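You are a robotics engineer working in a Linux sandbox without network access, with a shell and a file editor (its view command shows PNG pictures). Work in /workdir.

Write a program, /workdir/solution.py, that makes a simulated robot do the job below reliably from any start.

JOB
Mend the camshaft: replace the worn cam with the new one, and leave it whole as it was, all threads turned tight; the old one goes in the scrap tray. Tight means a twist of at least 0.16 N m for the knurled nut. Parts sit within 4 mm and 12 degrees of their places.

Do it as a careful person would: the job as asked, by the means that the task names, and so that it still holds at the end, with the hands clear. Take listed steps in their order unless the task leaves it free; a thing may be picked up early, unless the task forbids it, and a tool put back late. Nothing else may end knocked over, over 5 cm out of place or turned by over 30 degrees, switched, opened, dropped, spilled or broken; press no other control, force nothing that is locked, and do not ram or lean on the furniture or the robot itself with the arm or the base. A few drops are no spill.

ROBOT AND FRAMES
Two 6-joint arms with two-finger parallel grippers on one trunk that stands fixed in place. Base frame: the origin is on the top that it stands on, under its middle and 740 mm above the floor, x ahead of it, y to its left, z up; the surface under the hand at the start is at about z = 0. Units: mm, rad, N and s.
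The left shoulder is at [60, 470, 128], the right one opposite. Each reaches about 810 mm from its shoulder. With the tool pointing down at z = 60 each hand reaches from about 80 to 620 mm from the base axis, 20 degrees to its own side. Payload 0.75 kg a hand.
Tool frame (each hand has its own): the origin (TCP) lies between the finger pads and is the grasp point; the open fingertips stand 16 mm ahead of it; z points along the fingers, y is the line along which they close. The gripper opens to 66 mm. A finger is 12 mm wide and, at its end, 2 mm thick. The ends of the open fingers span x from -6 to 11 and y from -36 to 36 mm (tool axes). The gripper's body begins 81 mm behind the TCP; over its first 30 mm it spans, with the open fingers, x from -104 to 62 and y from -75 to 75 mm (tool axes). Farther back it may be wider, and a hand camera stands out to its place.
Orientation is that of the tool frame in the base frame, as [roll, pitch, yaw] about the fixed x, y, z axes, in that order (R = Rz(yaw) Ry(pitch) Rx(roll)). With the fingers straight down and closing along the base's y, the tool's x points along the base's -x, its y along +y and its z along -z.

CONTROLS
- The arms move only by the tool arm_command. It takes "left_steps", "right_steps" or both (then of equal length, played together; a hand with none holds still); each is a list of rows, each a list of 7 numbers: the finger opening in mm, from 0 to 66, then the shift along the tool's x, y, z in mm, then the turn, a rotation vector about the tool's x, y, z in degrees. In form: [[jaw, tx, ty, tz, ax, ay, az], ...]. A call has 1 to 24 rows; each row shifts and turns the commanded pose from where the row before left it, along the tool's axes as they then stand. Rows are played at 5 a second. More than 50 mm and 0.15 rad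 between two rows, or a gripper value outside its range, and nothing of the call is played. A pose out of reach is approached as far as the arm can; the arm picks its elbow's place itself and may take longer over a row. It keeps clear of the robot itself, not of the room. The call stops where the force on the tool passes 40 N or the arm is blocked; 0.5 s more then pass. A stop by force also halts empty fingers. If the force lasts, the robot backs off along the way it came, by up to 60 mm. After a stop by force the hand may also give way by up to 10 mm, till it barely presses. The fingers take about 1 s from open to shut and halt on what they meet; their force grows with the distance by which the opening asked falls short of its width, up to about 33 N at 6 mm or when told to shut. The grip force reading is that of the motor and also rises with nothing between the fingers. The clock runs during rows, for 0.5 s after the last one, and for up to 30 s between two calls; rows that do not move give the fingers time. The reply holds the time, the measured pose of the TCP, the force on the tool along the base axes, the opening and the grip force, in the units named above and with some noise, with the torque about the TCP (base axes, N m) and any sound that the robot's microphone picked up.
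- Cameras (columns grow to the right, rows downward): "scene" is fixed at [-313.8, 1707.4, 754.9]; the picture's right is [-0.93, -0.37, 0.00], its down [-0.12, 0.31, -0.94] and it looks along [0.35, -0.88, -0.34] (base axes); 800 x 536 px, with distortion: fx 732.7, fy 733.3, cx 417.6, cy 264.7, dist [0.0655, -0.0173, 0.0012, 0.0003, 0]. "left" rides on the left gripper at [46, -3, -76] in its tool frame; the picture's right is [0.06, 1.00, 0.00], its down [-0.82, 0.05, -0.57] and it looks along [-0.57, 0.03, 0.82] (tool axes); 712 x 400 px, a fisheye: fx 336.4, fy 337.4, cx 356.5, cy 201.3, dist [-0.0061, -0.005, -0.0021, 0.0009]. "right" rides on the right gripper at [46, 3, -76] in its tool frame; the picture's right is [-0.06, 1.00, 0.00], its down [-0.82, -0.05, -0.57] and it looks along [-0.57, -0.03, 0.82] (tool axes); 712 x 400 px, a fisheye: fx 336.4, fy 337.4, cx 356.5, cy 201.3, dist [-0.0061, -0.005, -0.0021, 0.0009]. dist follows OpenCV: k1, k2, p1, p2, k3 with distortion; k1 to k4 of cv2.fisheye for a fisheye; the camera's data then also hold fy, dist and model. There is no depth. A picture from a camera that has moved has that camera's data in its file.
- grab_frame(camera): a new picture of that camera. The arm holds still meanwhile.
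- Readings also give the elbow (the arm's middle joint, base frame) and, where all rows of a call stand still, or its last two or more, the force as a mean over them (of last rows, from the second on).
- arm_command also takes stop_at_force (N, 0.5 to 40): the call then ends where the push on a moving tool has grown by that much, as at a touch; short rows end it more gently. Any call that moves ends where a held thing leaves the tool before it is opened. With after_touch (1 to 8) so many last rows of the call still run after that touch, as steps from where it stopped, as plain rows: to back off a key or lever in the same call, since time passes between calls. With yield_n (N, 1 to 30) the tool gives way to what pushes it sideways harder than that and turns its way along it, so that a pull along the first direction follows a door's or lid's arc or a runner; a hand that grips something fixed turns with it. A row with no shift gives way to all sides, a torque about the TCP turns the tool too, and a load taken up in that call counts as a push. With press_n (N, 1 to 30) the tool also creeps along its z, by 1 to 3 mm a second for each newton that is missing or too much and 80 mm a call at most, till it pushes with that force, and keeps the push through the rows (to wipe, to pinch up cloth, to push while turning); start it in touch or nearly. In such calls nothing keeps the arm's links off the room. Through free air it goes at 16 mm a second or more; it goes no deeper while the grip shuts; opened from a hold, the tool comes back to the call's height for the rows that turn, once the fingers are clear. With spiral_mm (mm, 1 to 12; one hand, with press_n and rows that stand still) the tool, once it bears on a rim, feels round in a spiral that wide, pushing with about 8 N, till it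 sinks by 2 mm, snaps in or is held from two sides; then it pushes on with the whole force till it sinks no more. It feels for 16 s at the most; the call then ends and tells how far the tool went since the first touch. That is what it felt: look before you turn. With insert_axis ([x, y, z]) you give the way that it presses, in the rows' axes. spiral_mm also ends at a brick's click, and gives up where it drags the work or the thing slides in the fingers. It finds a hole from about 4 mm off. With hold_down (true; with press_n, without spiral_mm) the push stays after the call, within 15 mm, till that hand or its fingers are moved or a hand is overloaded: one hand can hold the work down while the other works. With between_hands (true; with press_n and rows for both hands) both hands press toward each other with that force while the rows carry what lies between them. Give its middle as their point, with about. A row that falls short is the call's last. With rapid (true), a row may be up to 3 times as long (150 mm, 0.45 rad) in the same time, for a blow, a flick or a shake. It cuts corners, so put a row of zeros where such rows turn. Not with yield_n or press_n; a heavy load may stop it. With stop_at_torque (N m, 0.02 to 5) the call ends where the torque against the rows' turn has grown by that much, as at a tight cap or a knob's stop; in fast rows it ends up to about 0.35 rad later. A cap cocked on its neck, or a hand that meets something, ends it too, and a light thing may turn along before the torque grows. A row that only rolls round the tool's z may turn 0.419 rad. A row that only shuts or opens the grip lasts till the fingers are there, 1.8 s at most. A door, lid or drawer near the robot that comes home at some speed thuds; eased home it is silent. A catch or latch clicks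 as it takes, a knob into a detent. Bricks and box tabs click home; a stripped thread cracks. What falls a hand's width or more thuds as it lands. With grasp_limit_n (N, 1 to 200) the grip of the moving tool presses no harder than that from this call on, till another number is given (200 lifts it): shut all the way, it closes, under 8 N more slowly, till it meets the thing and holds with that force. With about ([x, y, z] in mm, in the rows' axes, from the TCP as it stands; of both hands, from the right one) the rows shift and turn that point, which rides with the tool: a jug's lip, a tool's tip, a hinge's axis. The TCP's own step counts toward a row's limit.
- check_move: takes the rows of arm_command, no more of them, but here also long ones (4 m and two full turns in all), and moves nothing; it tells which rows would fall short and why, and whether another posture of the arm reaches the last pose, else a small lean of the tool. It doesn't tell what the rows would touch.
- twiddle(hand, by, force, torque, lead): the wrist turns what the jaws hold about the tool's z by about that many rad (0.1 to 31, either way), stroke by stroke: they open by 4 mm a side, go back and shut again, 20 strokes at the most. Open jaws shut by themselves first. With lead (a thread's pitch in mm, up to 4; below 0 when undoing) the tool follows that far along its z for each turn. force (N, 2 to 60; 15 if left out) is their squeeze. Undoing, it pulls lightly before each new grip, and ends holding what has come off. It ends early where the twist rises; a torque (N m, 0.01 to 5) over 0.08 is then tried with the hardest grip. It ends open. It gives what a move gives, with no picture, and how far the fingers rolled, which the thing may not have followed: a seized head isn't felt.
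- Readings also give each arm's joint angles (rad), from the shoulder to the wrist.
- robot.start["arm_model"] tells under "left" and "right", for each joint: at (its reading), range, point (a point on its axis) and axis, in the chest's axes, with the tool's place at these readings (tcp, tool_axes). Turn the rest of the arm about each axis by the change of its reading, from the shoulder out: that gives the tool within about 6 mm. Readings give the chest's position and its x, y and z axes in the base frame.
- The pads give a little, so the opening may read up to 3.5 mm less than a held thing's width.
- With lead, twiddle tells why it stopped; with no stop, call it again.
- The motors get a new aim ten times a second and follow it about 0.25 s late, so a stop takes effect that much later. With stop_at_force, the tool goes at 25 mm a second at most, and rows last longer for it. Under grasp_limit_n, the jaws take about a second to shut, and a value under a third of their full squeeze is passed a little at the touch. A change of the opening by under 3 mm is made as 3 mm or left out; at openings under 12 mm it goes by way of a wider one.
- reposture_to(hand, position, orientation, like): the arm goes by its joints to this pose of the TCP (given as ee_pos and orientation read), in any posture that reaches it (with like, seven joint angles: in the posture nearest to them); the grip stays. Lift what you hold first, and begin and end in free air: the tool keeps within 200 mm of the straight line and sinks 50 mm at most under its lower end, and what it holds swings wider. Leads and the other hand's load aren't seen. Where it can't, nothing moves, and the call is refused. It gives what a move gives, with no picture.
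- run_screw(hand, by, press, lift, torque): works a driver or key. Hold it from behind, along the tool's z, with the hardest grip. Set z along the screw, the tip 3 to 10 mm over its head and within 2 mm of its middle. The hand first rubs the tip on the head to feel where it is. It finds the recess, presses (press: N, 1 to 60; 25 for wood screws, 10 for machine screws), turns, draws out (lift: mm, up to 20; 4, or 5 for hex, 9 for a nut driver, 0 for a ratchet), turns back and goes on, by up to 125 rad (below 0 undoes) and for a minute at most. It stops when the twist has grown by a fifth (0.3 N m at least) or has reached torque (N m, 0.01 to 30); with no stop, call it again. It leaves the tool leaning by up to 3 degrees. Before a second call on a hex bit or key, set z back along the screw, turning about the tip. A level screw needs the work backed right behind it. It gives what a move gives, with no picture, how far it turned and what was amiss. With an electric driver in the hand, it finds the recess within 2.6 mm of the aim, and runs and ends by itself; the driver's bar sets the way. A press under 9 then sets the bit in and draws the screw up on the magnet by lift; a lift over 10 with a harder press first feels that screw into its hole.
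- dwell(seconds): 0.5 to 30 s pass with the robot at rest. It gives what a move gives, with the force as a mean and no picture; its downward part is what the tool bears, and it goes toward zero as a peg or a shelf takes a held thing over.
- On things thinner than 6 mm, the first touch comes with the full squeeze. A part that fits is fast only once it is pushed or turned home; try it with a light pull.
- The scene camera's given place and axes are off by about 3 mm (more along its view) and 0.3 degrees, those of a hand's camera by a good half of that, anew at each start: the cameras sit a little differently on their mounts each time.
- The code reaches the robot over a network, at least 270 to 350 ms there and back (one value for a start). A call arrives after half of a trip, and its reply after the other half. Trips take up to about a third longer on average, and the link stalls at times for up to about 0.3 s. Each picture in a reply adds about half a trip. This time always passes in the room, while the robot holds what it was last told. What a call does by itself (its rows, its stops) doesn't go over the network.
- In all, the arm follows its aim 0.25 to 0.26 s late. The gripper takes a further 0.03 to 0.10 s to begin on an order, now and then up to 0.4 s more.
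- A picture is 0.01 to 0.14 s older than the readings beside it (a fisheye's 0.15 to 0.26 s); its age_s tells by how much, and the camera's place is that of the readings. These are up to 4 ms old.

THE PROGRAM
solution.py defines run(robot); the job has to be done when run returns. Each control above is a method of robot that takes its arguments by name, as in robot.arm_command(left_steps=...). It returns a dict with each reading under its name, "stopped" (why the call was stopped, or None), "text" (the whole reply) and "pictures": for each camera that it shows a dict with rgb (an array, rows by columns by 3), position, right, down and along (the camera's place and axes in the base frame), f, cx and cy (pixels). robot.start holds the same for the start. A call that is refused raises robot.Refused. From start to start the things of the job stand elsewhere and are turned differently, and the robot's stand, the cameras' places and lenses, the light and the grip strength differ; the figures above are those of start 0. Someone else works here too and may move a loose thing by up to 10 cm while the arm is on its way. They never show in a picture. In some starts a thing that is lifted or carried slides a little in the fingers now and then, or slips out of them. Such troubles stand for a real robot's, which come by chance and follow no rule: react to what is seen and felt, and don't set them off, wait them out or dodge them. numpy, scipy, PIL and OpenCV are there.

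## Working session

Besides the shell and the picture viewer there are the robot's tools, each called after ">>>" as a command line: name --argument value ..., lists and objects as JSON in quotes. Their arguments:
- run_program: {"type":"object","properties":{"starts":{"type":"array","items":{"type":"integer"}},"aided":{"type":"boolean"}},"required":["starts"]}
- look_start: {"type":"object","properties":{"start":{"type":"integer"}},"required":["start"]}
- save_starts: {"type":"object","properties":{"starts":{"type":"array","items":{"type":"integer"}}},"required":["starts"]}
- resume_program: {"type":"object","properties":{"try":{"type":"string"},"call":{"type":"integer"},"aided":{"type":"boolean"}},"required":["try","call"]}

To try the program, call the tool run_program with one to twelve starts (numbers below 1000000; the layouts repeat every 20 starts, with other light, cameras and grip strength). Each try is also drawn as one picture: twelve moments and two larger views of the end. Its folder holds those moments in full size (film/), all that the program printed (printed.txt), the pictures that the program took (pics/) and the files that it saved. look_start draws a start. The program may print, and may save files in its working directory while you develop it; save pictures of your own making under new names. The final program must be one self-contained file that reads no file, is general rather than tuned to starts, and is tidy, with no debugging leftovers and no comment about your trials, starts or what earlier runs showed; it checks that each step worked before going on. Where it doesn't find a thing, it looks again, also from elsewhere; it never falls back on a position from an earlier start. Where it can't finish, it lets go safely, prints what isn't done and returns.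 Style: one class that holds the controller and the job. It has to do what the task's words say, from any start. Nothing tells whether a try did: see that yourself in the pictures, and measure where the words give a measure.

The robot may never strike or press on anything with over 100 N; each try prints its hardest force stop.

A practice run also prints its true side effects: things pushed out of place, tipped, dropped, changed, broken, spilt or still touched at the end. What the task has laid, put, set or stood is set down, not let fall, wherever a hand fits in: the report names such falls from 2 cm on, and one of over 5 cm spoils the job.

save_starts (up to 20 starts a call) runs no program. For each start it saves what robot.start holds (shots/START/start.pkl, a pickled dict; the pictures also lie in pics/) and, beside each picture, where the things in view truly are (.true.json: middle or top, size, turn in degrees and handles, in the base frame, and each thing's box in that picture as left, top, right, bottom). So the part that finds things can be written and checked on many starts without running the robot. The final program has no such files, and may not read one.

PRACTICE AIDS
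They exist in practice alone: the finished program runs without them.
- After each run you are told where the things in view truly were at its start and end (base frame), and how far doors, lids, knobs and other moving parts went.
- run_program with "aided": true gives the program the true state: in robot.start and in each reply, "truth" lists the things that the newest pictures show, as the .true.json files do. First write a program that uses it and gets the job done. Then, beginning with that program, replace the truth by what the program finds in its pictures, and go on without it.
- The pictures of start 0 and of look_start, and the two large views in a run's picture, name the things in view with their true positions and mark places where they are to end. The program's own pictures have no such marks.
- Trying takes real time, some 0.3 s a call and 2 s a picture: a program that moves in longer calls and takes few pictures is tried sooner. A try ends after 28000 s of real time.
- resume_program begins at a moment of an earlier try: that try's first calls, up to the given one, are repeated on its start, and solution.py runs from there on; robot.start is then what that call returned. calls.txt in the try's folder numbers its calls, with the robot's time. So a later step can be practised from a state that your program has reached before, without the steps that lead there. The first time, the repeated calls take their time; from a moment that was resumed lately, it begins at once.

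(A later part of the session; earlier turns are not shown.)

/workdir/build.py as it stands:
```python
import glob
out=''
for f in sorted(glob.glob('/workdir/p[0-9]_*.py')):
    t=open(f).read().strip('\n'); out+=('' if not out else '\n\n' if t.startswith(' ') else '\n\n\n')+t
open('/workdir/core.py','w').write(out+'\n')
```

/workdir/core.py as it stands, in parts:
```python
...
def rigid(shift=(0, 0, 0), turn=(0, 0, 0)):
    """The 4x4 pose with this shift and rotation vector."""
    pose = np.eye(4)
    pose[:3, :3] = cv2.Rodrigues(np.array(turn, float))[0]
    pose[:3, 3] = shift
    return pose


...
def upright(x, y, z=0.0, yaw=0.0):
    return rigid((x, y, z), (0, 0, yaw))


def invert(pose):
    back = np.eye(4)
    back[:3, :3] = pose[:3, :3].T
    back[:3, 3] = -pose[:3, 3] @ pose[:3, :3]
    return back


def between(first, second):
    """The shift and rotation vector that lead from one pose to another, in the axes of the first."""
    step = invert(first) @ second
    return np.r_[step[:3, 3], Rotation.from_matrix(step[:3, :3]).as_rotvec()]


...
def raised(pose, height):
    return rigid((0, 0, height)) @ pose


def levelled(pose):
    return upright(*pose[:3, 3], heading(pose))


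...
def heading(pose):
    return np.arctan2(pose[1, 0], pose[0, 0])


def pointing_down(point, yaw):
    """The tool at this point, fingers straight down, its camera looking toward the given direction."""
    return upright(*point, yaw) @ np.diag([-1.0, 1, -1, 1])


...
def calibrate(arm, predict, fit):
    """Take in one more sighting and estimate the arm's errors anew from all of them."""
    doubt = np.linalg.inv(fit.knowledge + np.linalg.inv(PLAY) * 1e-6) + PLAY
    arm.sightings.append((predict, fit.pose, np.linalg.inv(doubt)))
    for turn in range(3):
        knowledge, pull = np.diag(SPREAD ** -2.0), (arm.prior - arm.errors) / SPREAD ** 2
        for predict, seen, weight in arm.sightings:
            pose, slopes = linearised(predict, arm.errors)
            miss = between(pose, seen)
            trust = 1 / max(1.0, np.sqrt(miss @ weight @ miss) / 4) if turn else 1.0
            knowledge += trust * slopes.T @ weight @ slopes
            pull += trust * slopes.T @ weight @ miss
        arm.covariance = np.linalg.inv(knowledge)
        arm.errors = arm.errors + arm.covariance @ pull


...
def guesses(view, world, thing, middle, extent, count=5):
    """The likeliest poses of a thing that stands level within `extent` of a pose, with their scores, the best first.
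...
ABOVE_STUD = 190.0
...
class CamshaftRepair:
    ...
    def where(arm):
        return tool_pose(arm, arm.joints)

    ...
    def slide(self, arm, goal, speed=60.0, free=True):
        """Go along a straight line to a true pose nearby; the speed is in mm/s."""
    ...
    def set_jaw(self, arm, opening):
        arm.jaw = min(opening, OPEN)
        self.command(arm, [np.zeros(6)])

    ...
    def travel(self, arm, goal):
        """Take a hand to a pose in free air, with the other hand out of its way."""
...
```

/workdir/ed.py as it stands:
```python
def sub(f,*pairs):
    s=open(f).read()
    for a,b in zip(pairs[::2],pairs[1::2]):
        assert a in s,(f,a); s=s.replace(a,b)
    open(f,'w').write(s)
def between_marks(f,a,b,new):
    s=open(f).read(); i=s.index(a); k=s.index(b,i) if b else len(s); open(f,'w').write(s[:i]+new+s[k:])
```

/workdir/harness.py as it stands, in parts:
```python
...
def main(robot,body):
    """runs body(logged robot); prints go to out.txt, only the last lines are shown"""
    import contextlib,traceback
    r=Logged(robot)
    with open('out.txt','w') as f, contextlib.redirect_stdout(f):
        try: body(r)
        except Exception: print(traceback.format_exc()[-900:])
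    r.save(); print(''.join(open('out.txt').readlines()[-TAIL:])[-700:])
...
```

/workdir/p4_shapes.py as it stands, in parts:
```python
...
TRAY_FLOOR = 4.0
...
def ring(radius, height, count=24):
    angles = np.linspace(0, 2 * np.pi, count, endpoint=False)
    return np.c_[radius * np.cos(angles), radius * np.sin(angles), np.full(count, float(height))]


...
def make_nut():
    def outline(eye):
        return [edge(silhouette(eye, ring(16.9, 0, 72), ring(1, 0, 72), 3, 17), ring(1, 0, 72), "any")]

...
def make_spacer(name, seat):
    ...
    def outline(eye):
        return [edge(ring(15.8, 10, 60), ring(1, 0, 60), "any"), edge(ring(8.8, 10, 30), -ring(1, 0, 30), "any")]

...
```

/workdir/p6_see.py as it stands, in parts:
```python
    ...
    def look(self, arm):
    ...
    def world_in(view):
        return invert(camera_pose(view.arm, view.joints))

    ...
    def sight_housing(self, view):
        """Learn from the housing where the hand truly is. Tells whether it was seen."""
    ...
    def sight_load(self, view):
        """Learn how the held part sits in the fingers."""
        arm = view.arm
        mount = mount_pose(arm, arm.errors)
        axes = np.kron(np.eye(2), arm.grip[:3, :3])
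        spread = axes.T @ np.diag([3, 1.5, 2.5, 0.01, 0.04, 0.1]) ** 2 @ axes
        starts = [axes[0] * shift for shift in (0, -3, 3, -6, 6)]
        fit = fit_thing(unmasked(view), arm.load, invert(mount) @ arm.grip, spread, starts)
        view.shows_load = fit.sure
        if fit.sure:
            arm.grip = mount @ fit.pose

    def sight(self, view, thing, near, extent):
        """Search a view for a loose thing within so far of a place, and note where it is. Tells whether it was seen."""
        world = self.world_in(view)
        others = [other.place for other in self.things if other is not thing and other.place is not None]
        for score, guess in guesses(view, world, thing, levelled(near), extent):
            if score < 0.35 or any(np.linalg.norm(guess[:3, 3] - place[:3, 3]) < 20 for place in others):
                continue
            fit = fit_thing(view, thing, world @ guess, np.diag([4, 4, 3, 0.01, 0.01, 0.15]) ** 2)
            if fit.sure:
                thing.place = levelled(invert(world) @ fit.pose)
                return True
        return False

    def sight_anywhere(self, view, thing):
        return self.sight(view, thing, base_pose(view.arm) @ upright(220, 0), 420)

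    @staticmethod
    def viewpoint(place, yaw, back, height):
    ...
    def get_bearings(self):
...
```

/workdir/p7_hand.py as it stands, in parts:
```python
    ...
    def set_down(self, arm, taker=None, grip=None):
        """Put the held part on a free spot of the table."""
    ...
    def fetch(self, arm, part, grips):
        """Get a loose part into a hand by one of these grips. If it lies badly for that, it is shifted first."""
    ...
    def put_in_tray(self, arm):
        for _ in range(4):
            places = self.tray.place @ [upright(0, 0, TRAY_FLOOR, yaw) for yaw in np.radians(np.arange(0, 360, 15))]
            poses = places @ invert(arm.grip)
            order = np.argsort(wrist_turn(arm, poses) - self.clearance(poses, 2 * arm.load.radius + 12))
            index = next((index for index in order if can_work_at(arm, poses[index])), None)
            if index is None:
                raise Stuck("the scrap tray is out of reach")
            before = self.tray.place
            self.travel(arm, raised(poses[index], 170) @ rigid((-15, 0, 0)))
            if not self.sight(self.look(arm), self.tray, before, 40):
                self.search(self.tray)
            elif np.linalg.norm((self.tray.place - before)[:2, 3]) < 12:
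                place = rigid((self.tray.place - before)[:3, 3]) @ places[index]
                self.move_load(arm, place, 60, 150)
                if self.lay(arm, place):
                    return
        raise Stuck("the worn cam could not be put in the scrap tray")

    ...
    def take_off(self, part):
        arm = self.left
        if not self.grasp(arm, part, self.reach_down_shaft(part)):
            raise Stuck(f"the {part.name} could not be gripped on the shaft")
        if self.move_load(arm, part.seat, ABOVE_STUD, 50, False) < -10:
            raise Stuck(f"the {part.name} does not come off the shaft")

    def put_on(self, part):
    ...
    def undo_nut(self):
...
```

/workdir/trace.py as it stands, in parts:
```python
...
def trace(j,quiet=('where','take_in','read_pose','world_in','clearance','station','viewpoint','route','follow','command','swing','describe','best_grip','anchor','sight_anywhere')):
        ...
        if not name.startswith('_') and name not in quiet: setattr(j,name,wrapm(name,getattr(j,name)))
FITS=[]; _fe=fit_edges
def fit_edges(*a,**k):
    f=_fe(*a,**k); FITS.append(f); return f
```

View /workdir/v/a.jpg

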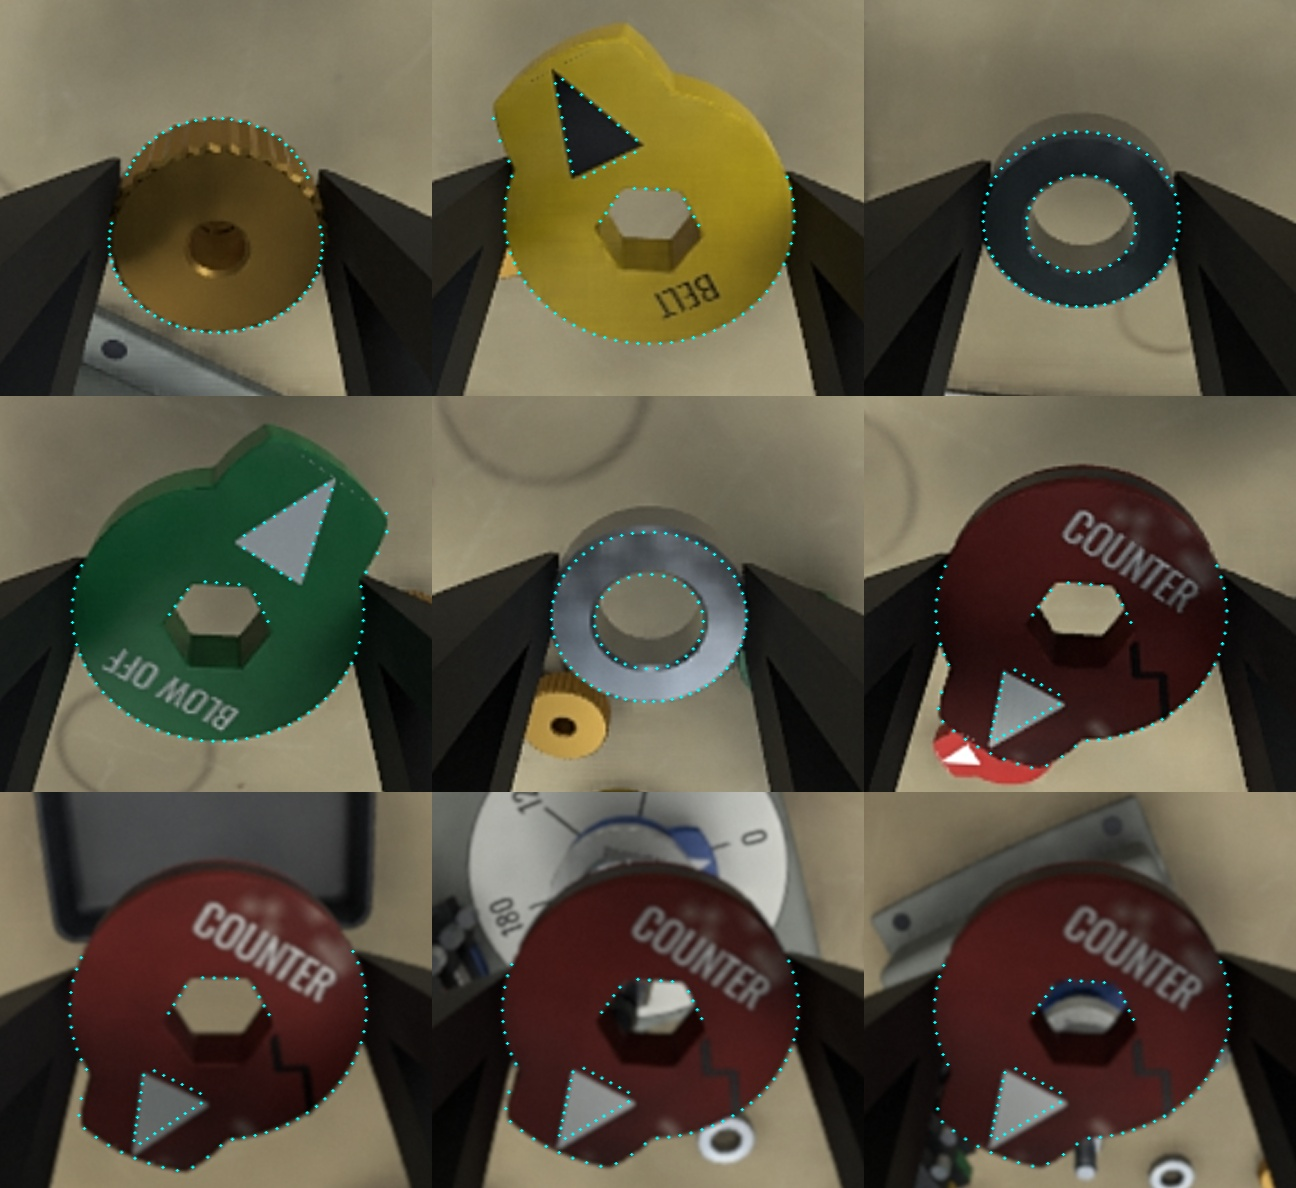

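```bash
cd /workdir && python3 - <<'E'
from ed import *
sub('p4_shapes.py','ring(16.9, 0, 72)','ring(16.75, 0, 72)','ring(15.8, 10, 60)','ring(15.65, 10, 60)')
between_marks('p6_see.py','    def sight(self','    def sight_anywhere','''    def sight(self, view, thing, near, extent):
        """Search a view for a loose thing within so far of a place, and note where it is. Tells whether it was seen."""
        world, fits = self.world_in(view), []
        others = [other for other in self.things
                  if other is not thing and other.place is not None and (other.radius > 30) == (thing.radius > 30)]
        likely = [guess for score, guess in guesses(view, world, thing, levelled(near), extent) if score > 0.35]
        for guess in likely + [levelled(near)]:
            fit = fit_thing(view, thing, world @ guess, np.diag([4, 4, 3, 0.01, 0.01, 0.15]) ** 2, [np.zeros(6)])
            fit.place = levelled(invert(world) @ fit.pose)
            if fit.sure and all(np.linalg.norm((fit.place - other.place)[:3, 3]) > 0.8 * (thing.radius + other.radius)
                                for other in others):
                fits.append(fit)
        if fits:
            thing.place = max(fits, key=lambda fit: fit.good).place
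        return bool(fits)

''')
sub('p6_see.py','''        view.shows_load = fit.sure
        if fit.sure:''','''        view.shows_load = fit.share > 0.45
        if view.shows_load:''')
sub('p7_hand.py','''            places = self.tray.place @ [upright(0, 0, TRAY_FLOOR, yaw) for yaw in np.radians(np.arange(0, 360, 15))]
''','''            places = np.array([upright(*self.tray.place[:2, 3], TRAY_FLOOR, yaw) for yaw in np.radians(np.arange(0, 360, 10))])
''','raised(poses[index], 170) @ rigid((-15, 0, 0))','raised(poses[index], 150) @ rigid((35, 0, 0))',
'''            elif np.linalg.norm((self.tray.place - before)[:2, 3]) < 12:
                place = rigid((self.tray.place - before)[:3, 3]) @ places[index]
''','''            elif (np.linalg.norm(between(before, self.tray.place).reshape(2, 3), axis=1) < [15, 0.2]).all():
                place = upright(*self.tray.place[:2, 3], TRAY_FLOOR, heading(places[index]))
''')
sub('trace.py','''FITS=[]; _fe=fit_edges
def fit_edges(*a,**k):
    f=_fe(*a,**k); FITS.append(f); return f''','''FITS=[]; _fe=fit_thing
def fit_thing(*a,**k):
    f=_fe(*a,**k); FITS.append(f); FITS.sort(key=lambda f:(f.sure,f.good)); return f''')
E
python3 build.py
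cat > solution.py <<'E'
for f in ('core','harness','trace'): exec(open('/workdir/%s.py'%f).read())
def run(robot): main(robot,body)
def body(r):
    j=CamshaftRepair(r); trace(j); j.get_bearings(); L,R=j.left,j.right
    j.travel(L,pointing_down((2,0,215),0)); j.set_jaw(L,22); j.slide(L,pointing_down((2,0,196),0)); j.slide(L,pointing_down((2,0,184),0),20,False); print('TIPTOUCH',j.where(L)[2,3]-173); j.slide(L,pointing_down((2,0,215),0))
    j.undo_nut(); j.set_down(L)
    for p in j.upper_parts: j.take_off(p); j.set_down(L)
    j.take_off(j.worn); j.set_down(L,R,j.worn.any_grips[0])
    j.fetch(R,j.worn,j.worn.any_grips); j.put_in_tray(R)
    for p in [j.new]+j.upper_parts[::-1]: j.fetch(L,p,p.grips); j.put_on(p)
    j.fetch(L,j.nut,j.nut.grips); j.travel(L,upright(0,0,ABOVE_STUD)@invert(L.grip)); j.sight_housing(j.look(L))
    pickle.dump({h:{k:v for k,v in vars(a).items() if k not in('sightings','load')} for h,a in(('left',L),('right',R))},open('arms.pkl','wb'))
E
```

```text
(no output)
```

>>> run_program --starts '[20,25,34]' --aided true

```text
start 20: the program ran to its end; ended at 242 s after 125 calls; force stops 4, the hardest at 48 N; side effects: cs cam yellow is still touched; picture: runs/015_start20/film.png
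truly, at the start (base frame, mm): blue cam middle [241.0, 90.0, 65.0], turned -90.0 degrees; white cam middle [247.0, 94.0, 86.0], turned 150.0 degrees; new cam middle [215.0, -130.0, 6.0], turned 144.0 degrees; green cam middle [243.0, 94.0, 128.0], turned -150.0 degrees; yellow cam middle [243.0, 87.0, 149.0], turned -30.0 degrees; knurled nut middle [245.0, 90.0, 165.0], turned -90.0 degrees; worn cam middle [247.0, 87.0, 107.0], turned 30.0 degrees; scrap tray top [415.0, -130.0, 4.0], turned -110.0 degrees; cam switch housing middle [257.0, 90.0, 85.0], turned -90.0 degrees; scrap tray middle [415.0, -130.0, 18.0], turned -110.0 degrees; timing chart middle [409.0, 460.0, 133.0], turned -108.0 degrees
truly, at the end (base frame, mm): blue cam middle [241.0, 90.0, 65.0], turned -90.0 degrees; white cam middle [247.0, 94.0, 86.0], turned 150.0 degrees; new cam middle [215.0, -130.0, 6.0], turned 144.0 degrees; green cam middle [243.0, 94.0, 128.0], turned -150.0 degrees; cam spacer middle [245.0, 90.0, 138.0], turned -90.0 degrees; yellow cam middle [2.0, 258.0, 54.0], turned -150.0 degrees; knurled nut middle [170.0, 255.0, 9.0], turned 146.0 degrees; worn cam middle [247.0, 87.0, 107.0], turned 30.0 degrees; scrap tray top [415.0, -130.0, 4.0], turned -110.0 degrees; cam switch housing middle [257.0, 90.0, 85.0], turned -90.0 degrees; timing chart middle [409.0, 460.0, 133.0], turned -108.0 degrees
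  File "<string>", line 1071, in set_down
<run_path>.Stuck: the yellow cam could not be set down

start 25: the program ran to its end; ended at 225 s after 108 calls; force stops 0; side effects: none; picture: runs/015_start25/film.png
truly, at the start (base frame, mm): blue cam middle [241.0, -10.0, 65.0], turned -90.0 degrees; cam spacer middle [245.0, -10.0, 76.0], turned -90.0 degrees; white cam middle [247.0, -6.0, 86.0], turned 150.0 degrees; cam spacer middle [245.0, -10.0, 97.0], turned -90.0 degrees; new cam middle [190.0, -198.0, 6.0], turned -7.0 degrees; cam spacer middle [245.0, -10.0, 117.0], turned -90.0 degrees; green cam middle [243.0, -6.0, 128.0], turned -150.0 degrees; cam spacer middle [245.0, -10.0, 138.0], turned -90.0 degrees; yellow cam middle [243.0, -13.0, 149.0], turned -30.0 degrees; knurled nut middle [245.0, -10.0, 165.0], turned -90.0 degrees; worn cam middle [247.0, -13.0, 107.0], turned 30.0 degrees; scrap tray top [366.0, -218.0, 4.0], turned -122.0 degrees; scrap tray middle [366.0, -218.0, 18.0], turned -122.0 degrees; timing chart middle [494.0, 265.0, 133.0], turned -93.0 degrees; cam switch housing middle [257.0, -10.0, 85.0], turned -90.0 degrees
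truly, at the end (base frame, mm): blue cam middle [241.0, -10.0, 65.0], turned -90.0 degrees; cam spacer middle [245.0, -10.0, 76.0], turned -90.0 degrees; white cam middle [247.0, -6.0, 86.0], turned 150.0 degrees; cam spacer middle [245.0, -10.0, 97.0], turned -90.0 degrees; new cam middle [190.0, -198.0, 6.0], turned -7.0 degrees; cam spacer middle [245.0, -10.0, 117.0], turned -90.0 degrees; green cam middle [243.0, -7.0, 128.0], turned -150.0 degrees; cam spacer middle [245.0, -10.0, 138.0], turned -90.0 degrees; yellow cam middle [181.0, 259.0, 6.0], turned -120.0 degrees; knurled nut middle [169.0, 183.0, 9.0], turned 157.0 degrees; worn cam middle [247.0, -13.0, 107.0], turned 30.0 degrees; scrap tray top [366.0, -218.0, 4.0], turned -122.0 degrees; cam switch housing middle [257.0, -10.0, 85.0], turned -90.0 degrees; scrap tray middle [366.0, -218.0, 18.0], turned -122.0 degrees; timing chart middle [494.0, 265.0, 133.0], turned -93.0 degrees
  File "<string>", line 1125, in take_off
<run_path>.Stuck: the upper spacer could not be gripped on the shaft

start 34: the program ran to its end; ended at 167 s after 80 calls; force stops 0; side effects: none; picture: runs/015_start34/film.png
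truly, at the start (base frame, mm): blue cam middle [141.0, 40.0, 65.0], turned -90.0 degrees; white cam middle [147.0, 43.0, 86.0], turned 150.0 degrees; cam spacer middle [145.0, 40.0, 97.0], turned -90.0 degrees; new cam middle [4.0, -112.0, 6.0], turned -58.0 degrees; green cam middle [143.0, 43.0, 128.0], turned -150.0 degrees; cam spacer middle [145.0, 40.0, 138.0], turned -90.0 degrees; yellow cam middle [143.0, 37.0, 149.0], turned -30.0 degrees; knurled nut middle [145.0, 40.0, 165.0], turned -90.0 degrees; worn cam middle [147.0, 37.0, 107.0], turned 30.0 degrees; scrap tray top [257.0, -194.0, 4.0], turned -90.0 degrees; cam switch housing middle [157.0, 40.0, 85.0], turned -90.0 degrees; scrap tray middle [257.0, -194.0, 18.0], turned -90.0 degrees; timing chart middle [370.0, 327.0, 133.0], turned -94.0 degrees
truly, at the end (base frame, mm): blue cam middle [141.0, 40.0, 65.0], turned -90.0 degrees; cam spacer middle [145.0, 40.0, 76.0], turned -90.0 degrees; white cam middle [147.0, 43.0, 86.0], turned 150.0 degrees; cam spacer middle [145.0, 40.0, 97.0], turned -90.0 degrees; new cam middle [4.0, -112.0, 6.0], turned -58.0 degrees; green cam middle [143.0, 43.0, 128.0], turned -150.0 degrees; cam spacer middle [145.0, 40.0, 138.0], turned -90.0 degrees; yellow cam middle [143.0, 37.0, 149.0], turned -30.0 degrees; knurled nut middle [113.0, 222.0, 9.0], turned 140.0 degrees; worn cam middle [147.0, 37.0, 107.0], turned 30.0 degrees; scrap tray top [257.0, -194.0, 4.0], turned -90.0 degrees; cam switch housing middle [157.0, 40.0, 85.0], turned -90.0 degrees; timing chart middle [370.0, 327.0, 133.0], turned -94.0 degrees; scrap tray middle [257.0, -194.0, 18.0], turned -90.0 degrees
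  File "<string>", line 729, in command
<run_path>.Dropped
```

```bash
cd /workdir && ls && wc -l p[0-9]_*.py && cat solution.py && cat build.py ed.py harness.py trace.py
```

```text
build.py
core.py
dbg.py
ed.py
fr.pkl
fr.py
harness.py
lay.py
layouts.pkl
mont.py
old
p1_geom.py
p2_arms.py
p3_vision.py
p4_shapes.py
p5_ctrl.py
p6_see.py
p7_hand.py
pics
runs
shots
solution.py
start0
t.py
t2.py
t3.py
t4.py
t5.py
trace.py
v
  100 p1_geom.py
  124 p2_arms.py
  200 p3_vision.py
  205 p4_shapes.py
  194 p5_ctrl.py
  140 p6_see.py
  207 p7_hand.py
 1170 total
for f in ('core','harness','trace'): exec(open('/workdir/%s.py'%f).read())
def run(robot): main(robot,body)
def body(r):
    j=CamshaftRepair(r); trace(j); j.get_bearings(); L,R=j.left,j.right
    j.travel(L,pointing_down((2,0,215),0)); j.set_jaw(L,22); j.slide(L,pointing_down((2,0,196),0)); j.slide(L,pointing_down((2,0,184),0),20,False); print('TIPTOUCH',j.where(L)[2,3]-173); j.slide(L,pointing_down((2,0,215),0))
    j.undo_nut(); j.set_down(L)
    for p in j.upper_parts: j.take_off(p); j.set_down(L)
    j.take_off(j.worn); j.set_down(L,R,j.worn.any_grips[0])
    j.fetch(R,j.worn,j.worn.any_grips); j.put_in_tray(R)
    for p in [j.new]+j.upper_parts[::-1]: j.fetch(L,p,p.grips); j.put_on(p)
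    j.fetch(L,j.nut,j.nut.grips); j.travel(L,upright(0,0,ABOVE_STUD)@invert(L.grip)); j.sight_housing(j.look(L))
    pickle.dump({h:{k:v for k,v in vars(a).items() if k not in('sightings','load')} for h,a in(('left',L),('right',R))},open('arms.pkl','wb'))
import glob
out=''
for f in sorted(glob.glob('/workdir/p[0-9]_*.py')):
    t=open(f).read().strip('\n'); out+=('' if not out else '\n\n' if t.startswith(' ') else '\n\n\n')+t
open('/workdir/core.py','w').write(out+'\n')
def sub(f,*pairs):
    s=open(f).read()
    for a,b in zip(pairs[::2],pairs[1::2]):
        assert a in s,(f,a); s=s.replace(a,b)
    open(f,'w').write(s)
def between_marks(f,a,b,new):
    s=open(f).read(); i=s.index(a); k=s.index(b,i) if b else len(s); open(f,'w').write(s[:i]+new+s[k:])
import pickle, numpy as np, time
class Logged:
    """records every call and reply"""
    def __init__(s, robot):
        s.robot=robot; s.Refused=robot.Refused; s.start=robot.start; s.log=[('start',{},robot.start)]
    def __getattr__(s,name):
        def call(**kw):
            r=getattr(s.robot,name)(**kw); s.log.append((name,kw,r)); return r
        return call
    def save(s):
        import cv2
        out=[]
        for n,k,r in s.log:
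            r=dict(r); r['pictures']={c:dict(p,rgb=cv2.imencode('.png',p['rgb'])[1]) for c,p in r.get('pictures',{}).items()}; out.append((n,k,r))
        pickle.dump(out,open('log.pkl','wb'))
def load(run):
    import cv2
    L=pickle.load(open(f'/workdir/runs/{run}/log.pkl','rb'))
    for n,k,r in L:
        for p in r.get('pictures',{}).values(): p['rgb']=cv2.imdecode(p['rgb'],1)
    return L

def main(robot,body):
    """runs body(logged robot); prints go to out.txt, only the last lines are shown"""
    import contextlib,traceback
    r=Logged(robot)
    with open('out.txt','w') as f, contextlib.redirect_stdout(f):
        try: body(r)
        except Exception: print(traceback.format_exc()[-900:])
    r.save(); print(''.join(open('out.txt').readlines()[-TAIL:])[-700:])
TAIL=3
# dev tracing: wraps the controller's methods and prints what they did
np.set_printoptions(precision=1,suppress=True,linewidth=200)
def fmt(b): return '%s%s'%(np.round(b[:3],1),np.round(np.degrees(b[3:]),1))
def short(v):
    if isinstance(v,Record): return getattr(v,'hand',None) or getattr(v,'name',None) or 'view'
    if isinstance(v,np.ndarray): return '(%.0f %.0f %.1f %.0f)'%(*v[:3,3],np.degrees(heading(v) if v[2,2]>0 else wrap(heading(v)+np.pi))) if v.shape==(4,4) else 'arr'
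    if isinstance(v,(float,np.floating)): return '%.1f'%v
    return str(v)[:30]
def trace(j,quiet=('where','take_in','read_pose','world_in','clearance','station','viewpoint','route','follow','command','swing','describe','best_grip','anchor','sight_anywhere')):
    depth=[0]
    def wrapm(name,f):
        def g(*a,**k):
            n=len(j.robot.log) if hasattr(j.robot,'log') else j.robot.i
            leaf=name in ('slide','set_jaw','roll','sight','sight_load','sight_housing','choose_spot','sight_fingers','look','move_load','grasp','release','travel')
            head='  '*depth[0]+name+' '+' '.join(map(short,a))
            if not leaf: print('#%d %.0fs'%(n,j.reply['time']),head)
            depth[0]+=1; hide=name in ('travel','move_load','grasp','release'); depth.append(hide)
            try: r=f(*a,**k)
            finally: depth[0]-=1; depth.pop()
            if leaf and name!='look' and not any(depth[1:]):
                x=''
                if name in('slide','travel'): x=fmt(between(a[1],j.where(a[0])))
                if name=='move_load': x=fmt(between(raised(a[1],a[2]-a[1][2,3]),j.where(a[0])@a[0].grip))
                if name in('slide','move_load'): x+=' F%s'%np.round(j.reply[a[0].hand+'_contact_force']).astype(int)
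                if name in('set_jaw','grasp'): x='w %.1f'%a[0].width
                if name=='roll': x='q6 %.2f T %s '%(a[0].joints[5],j.reply[a[0].hand+'_torque'][2])+short(j.where(a[0]))
                if name=='sight_load': x=fmt(between(pointing_down((0,0,0),0),pointing_down((0,0,0),0)@a[0].arm.grip@np.diag([-1.,1,-1,1])))
                if name.startswith('sight') and FITS: x+=' fit %d %.2f %s'%(FITS[-1].good,FITS[-1].share,fmt(FITS[-1].step)); FITS.clear()
                if name=='sight' and r: x+=short(a[1].place)
                if j.reply.get('stopped'): x+=' STOP '+str(j.reply['stopped'])[:60]
                print('#%d'%n,head,'->',short(r),x)
            return r
        return g
    for name in dir(type(j)):
        if not name.startswith('_') and name not in quiet: setattr(j,name,wrapm(name,getattr(j,name)))
FITS=[]; _fe=fit_thing
def fit_thing(*a,**k):
    f=_fe(*a,**k); FITS.append(f); FITS.sort(key=lambda f:(f.sure,f.good)); return f
```

```bash
cd /workdir && cat p1_geom.py p2_arms.py
```

```text
from types import SimpleNamespace as Record

import cv2
import numpy as np
from scipy import ndimage
from scipy.spatial.transform import Rotation

OPEN = 66.0
TIP = 16.0


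# ---------------------------------------------------------------- geometry

def rigid(shift=(0, 0, 0), turn=(0, 0, 0)):
    """The 4x4 pose with this shift and rotation vector."""
    pose = np.eye(4)
    pose[:3, :3] = cv2.Rodrigues(np.array(turn, float))[0]
    pose[:3, 3] = shift
    return pose


def framed(origin, axes):
    """The 4x4 pose with this origin and these three axes."""
    return rigid(origin, Rotation.from_matrix(np.transpose(axes)).as_rotvec())


def upright(x, y, z=0.0, yaw=0.0):
    return rigid((x, y, z), (0, 0, yaw))


def invert(pose):
    back = np.eye(4)
    back[:3, :3] = pose[:3, :3].T
    back[:3, 3] = -pose[:3, 3] @ pose[:3, :3]
    return back


def between(first, second):
    """The shift and rotation vector that lead from one pose to another, in the axes of the first."""
    step = invert(first) @ second
    return np.r_[step[:3, 3], Rotation.from_matrix(step[:3, :3]).as_rotvec()]


def stepped(pose, step):
    return pose @ rigid(step[:3], step[3:])


def carry(pose, points):
    return np.asarray(points, float) @ pose[:3, :3].T + pose[:3, 3]


def raised(pose, height):
    return rigid((0, 0, height)) @ pose


def levelled(pose):
    return upright(*pose[:3, 3], heading(pose))


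def wrap(angle):
    return (angle + np.pi) % (2 * np.pi) - np.pi


def heading(pose):
    return np.arctan2(pose[1, 0], pose[0, 0])


def pointing_down(point, yaw):
    """The tool at this point, fingers straight down, its camera looking toward the given direction."""
    return upright(*point, yaw) @ np.diag([-1.0, 1, -1, 1])


def forward(arm, joints, jacobian=False):
    """The tool's pose, by the arm's own model, at these joint angles."""
    pose, lines = np.eye(4), []
    for axis, point, angle in zip(arm.axes, arm.points, joints - arm.rest):
        lines.append((pose[:3, :3] @ axis, carry(pose, point)))
        step = rigid(turn=axis * angle)
        step[:3, 3] = point - step[:3, :3] @ point
        pose = pose @ step
    pose = pose @ arm.tool
    if not jacobian:
        return pose
    axes, points = np.array(lines).transpose(1, 0, 2)
    return pose, np.c_[np.cross(axes, pose[:3, 3] - points), axes].T


def inverse(arm, goal, joints):
    """The joint angles near the given ones that put the tool at the goal, or None."""
    joints = np.array(joints, float)
    for _ in range(40):
        pose, jacobian = forward(arm, joints, True)
        miss = (between(pose, goal).reshape(2, 3) @ pose[:3, :3].T).ravel()
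        if np.abs(miss[:3]).max() < 0.01 and np.abs(miss[3:]).max() < 1e-4:
            return joints
        step = np.linalg.lstsq(jacobian, miss, rcond=None)[0]
        joints += step * min(1.0, 0.4 / np.abs(step).max())
    return None


# ---------------------------------------------------------------- the arms

# How far each joint trails its command: by friction, by weight, and over how short a way back the friction turns round.
FRICTION = np.array([2.5, 11.0, 8.0, 2.0, 3.6, 3.8]) * 1e-3
SAG = np.array([0.0, -14.0, -7.5, 0.0, 0.0, 0.0]) * 1e-3
REVERSAL = np.array([2.0, 6.0, 6.0, 4.0, 6.0, 5.0]) * 1e-3
# What is unknown about an arm: its joint zeros, its camera's mount, its foot, and where it sees the housing.
ZEROS, MOUNT, FOOT, HOUSING = slice(0, 6), slice(6, 12), slice(12, 15), slice(15, 18)
SPREAD = np.r_[[0.015] * 3, [0.04] * 3, [1.5] * 3, [0.004] * 3, [3.0] * 3, 15, 15, 0.15]
# What those errors leave unexplained in a sighting.
PLAY = np.diag([0.25] * 3 + [0.002] * 3) ** 2


def base_pose(arm, errors=None):
    """The robot's base in the housing's frame, which is the frame of all true poses."""
    errors = arm.errors if errors is None else errors
    x, y, yaw = errors[HOUSING]
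    return invert(upright(x, y, 0, yaw)) @ rigid(errors[FOOT])


def tool_pose(arm, joints, errors=None):
    """Where the tool truly is at these joint readings."""
    errors = arm.errors if errors is None else errors
    return base_pose(arm, errors) @ forward(arm, joints + errors[ZEROS])


def mount_pose(arm, errors):
    return stepped(arm.mount, errors[MOUNT])


def camera_pose(arm, joints, errors=None):
    errors = arm.errors if errors is None else errors
    return tool_pose(arm, joints, errors) @ mount_pose(arm, errors)


def outward(arm, points):
    """The level way from the arm's shoulder to a point, or to each of several."""
    return np.asarray(points)[..., :2] - carry(base_pose(arm), arm.shoulder)[:2]


def bearing(arm, point):
    return np.arctan2(*outward(arm, point)[::-1])


def joints_for(arm, goal, near=None):
    """The joint readings at which the tool truly is at the goal, or None if that is out of easy reach."""
    goal = invert(base_pose(arm)) @ goal
    if near is None:
        out = goal[:2, 3] - arm.shoulder[:2]
        near = np.array([np.arctan2(out[1], out[0]) * arm.axes[0, 2], 0.2, 1.4, 0, np.pi - 1.6, 0])
        near[5] = between(forward(arm, near), goal)[5] * arm.axes[5] @ arm.tool[:3, 2]
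    joints = inverse(arm, goal, near)
    if joints is None:
        return None
    joints -= arm.errors[ZEROS]
    return joints if ((joints > arm.limits[:, 0]) & (joints < arm.limits[:, 1])).all() else None


def reaching(arm, goal, most_lean=0.6):
    """Joint readings for the tool at the goal, leaning outward no more than it has to; None if it can't."""
    across = bearing(arm, goal[:3, 3]) - np.pi / 2
    for lean in np.arange(0, most_lean + 0.01, 0.05):
        leaning = rigid(turn=(lean * np.cos(across), lean * np.sin(across), 0)) @ goal
        leaning[:3, 3] = goal[:3, 3]
        joints = joints_for(arm, leaning)
        if joints is not None and joints[2] > arm.limits[2, 0] + 0.1:
            return joints
    return None


def can_work_at(arm, pose):
    """Whether the hand reaches this pose, and a little above it, upright and with room to spare in its joints."""
    postures = [joints_for(arm, raised(pose, height)) for height in (0, 45)]
    return all(joints is not None and joints[2] > arm.limits[2, 0] + 0.15 and abs(joints[5]) < 2.75 for joints in postures)


def wrist_turn(arm, poses):
    """For each pose of the tool, how far its camera looks away from straight ahead of the shoulder."""
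    out = outward(arm, poses[:, :3, 3])
    return abs(wrap(np.arctan2(-poses[:, 1, 0], -poses[:, 0, 0]) - np.arctan2(out[:, 1], out[:, 0])))


def burden(arm, joints):
    """The share of its usual sag and friction that each joint has in this posture."""
    return np.array([1, np.linalg.norm(forward(arm, joints)[:2, 3] - arm.shoulder[:2]) / 400, 1, 1, 1, 1])


def eased(rows):
    """Shares of a way, one a row, that start and end gently and otherwise keep the pace of so many rows."""
    weights = np.r_[0.5, np.ones(max(int(np.ceil(rows - 1.3)), 0)), 0.55, 0.25]
    return np.cumsum(weights) / weights.sum()


def assume_housing(arm, x, y, yaw):
    """Start the arm's estimate of where the housing stands in the base frame."""
    arm.prior[HOUSING] = arm.errors[HOUSING] = x, y, yaw


def linearised(predict, errors):
    """The pose that `predict` gives for an arm's errors, and how it moves with each of them."""
    pose = predict(errors)
    return pose, np.transpose([between(pose, predict(errors + nudge)) / nudge.sum() for nudge in np.diag(SPREAD * 1e-4)])


def expect(arm, predict):
    """The pose that `predict` gives for the arm's errors as they are known, and its covariance."""
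    pose, slopes = linearised(predict, arm.errors)
    return pose, slopes @ arm.covariance @ slopes.T + PLAY


def calibrate(arm, predict, fit):
    """Take in one more sighting and estimate the arm's errors anew from all of them."""
    doubt = np.linalg.inv(fit.knowledge + np.linalg.inv(PLAY) * 1e-6) + PLAY
    arm.sightings.append((predict, fit.pose, np.linalg.inv(doubt)))
    for turn in range(3):
        knowledge, pull = np.diag(SPREAD ** -2.0), (arm.prior - arm.errors) / SPREAD ** 2
        for predict, seen, weight in arm.sightings:
            pose, slopes = linearised(predict, arm.errors)
            miss = between(pose, seen)
            trust = 1 / max(1.0, np.sqrt(miss @ weight @ miss) / 4) if turn else 1.0
            knowledge += trust * slopes.T @ weight @ slopes
            pull += trust * slopes.T @ weight @ miss
        arm.covariance = np.linalg.inv(knowledge)
        arm.errors = arm.errors + arm.covariance @ pull
```

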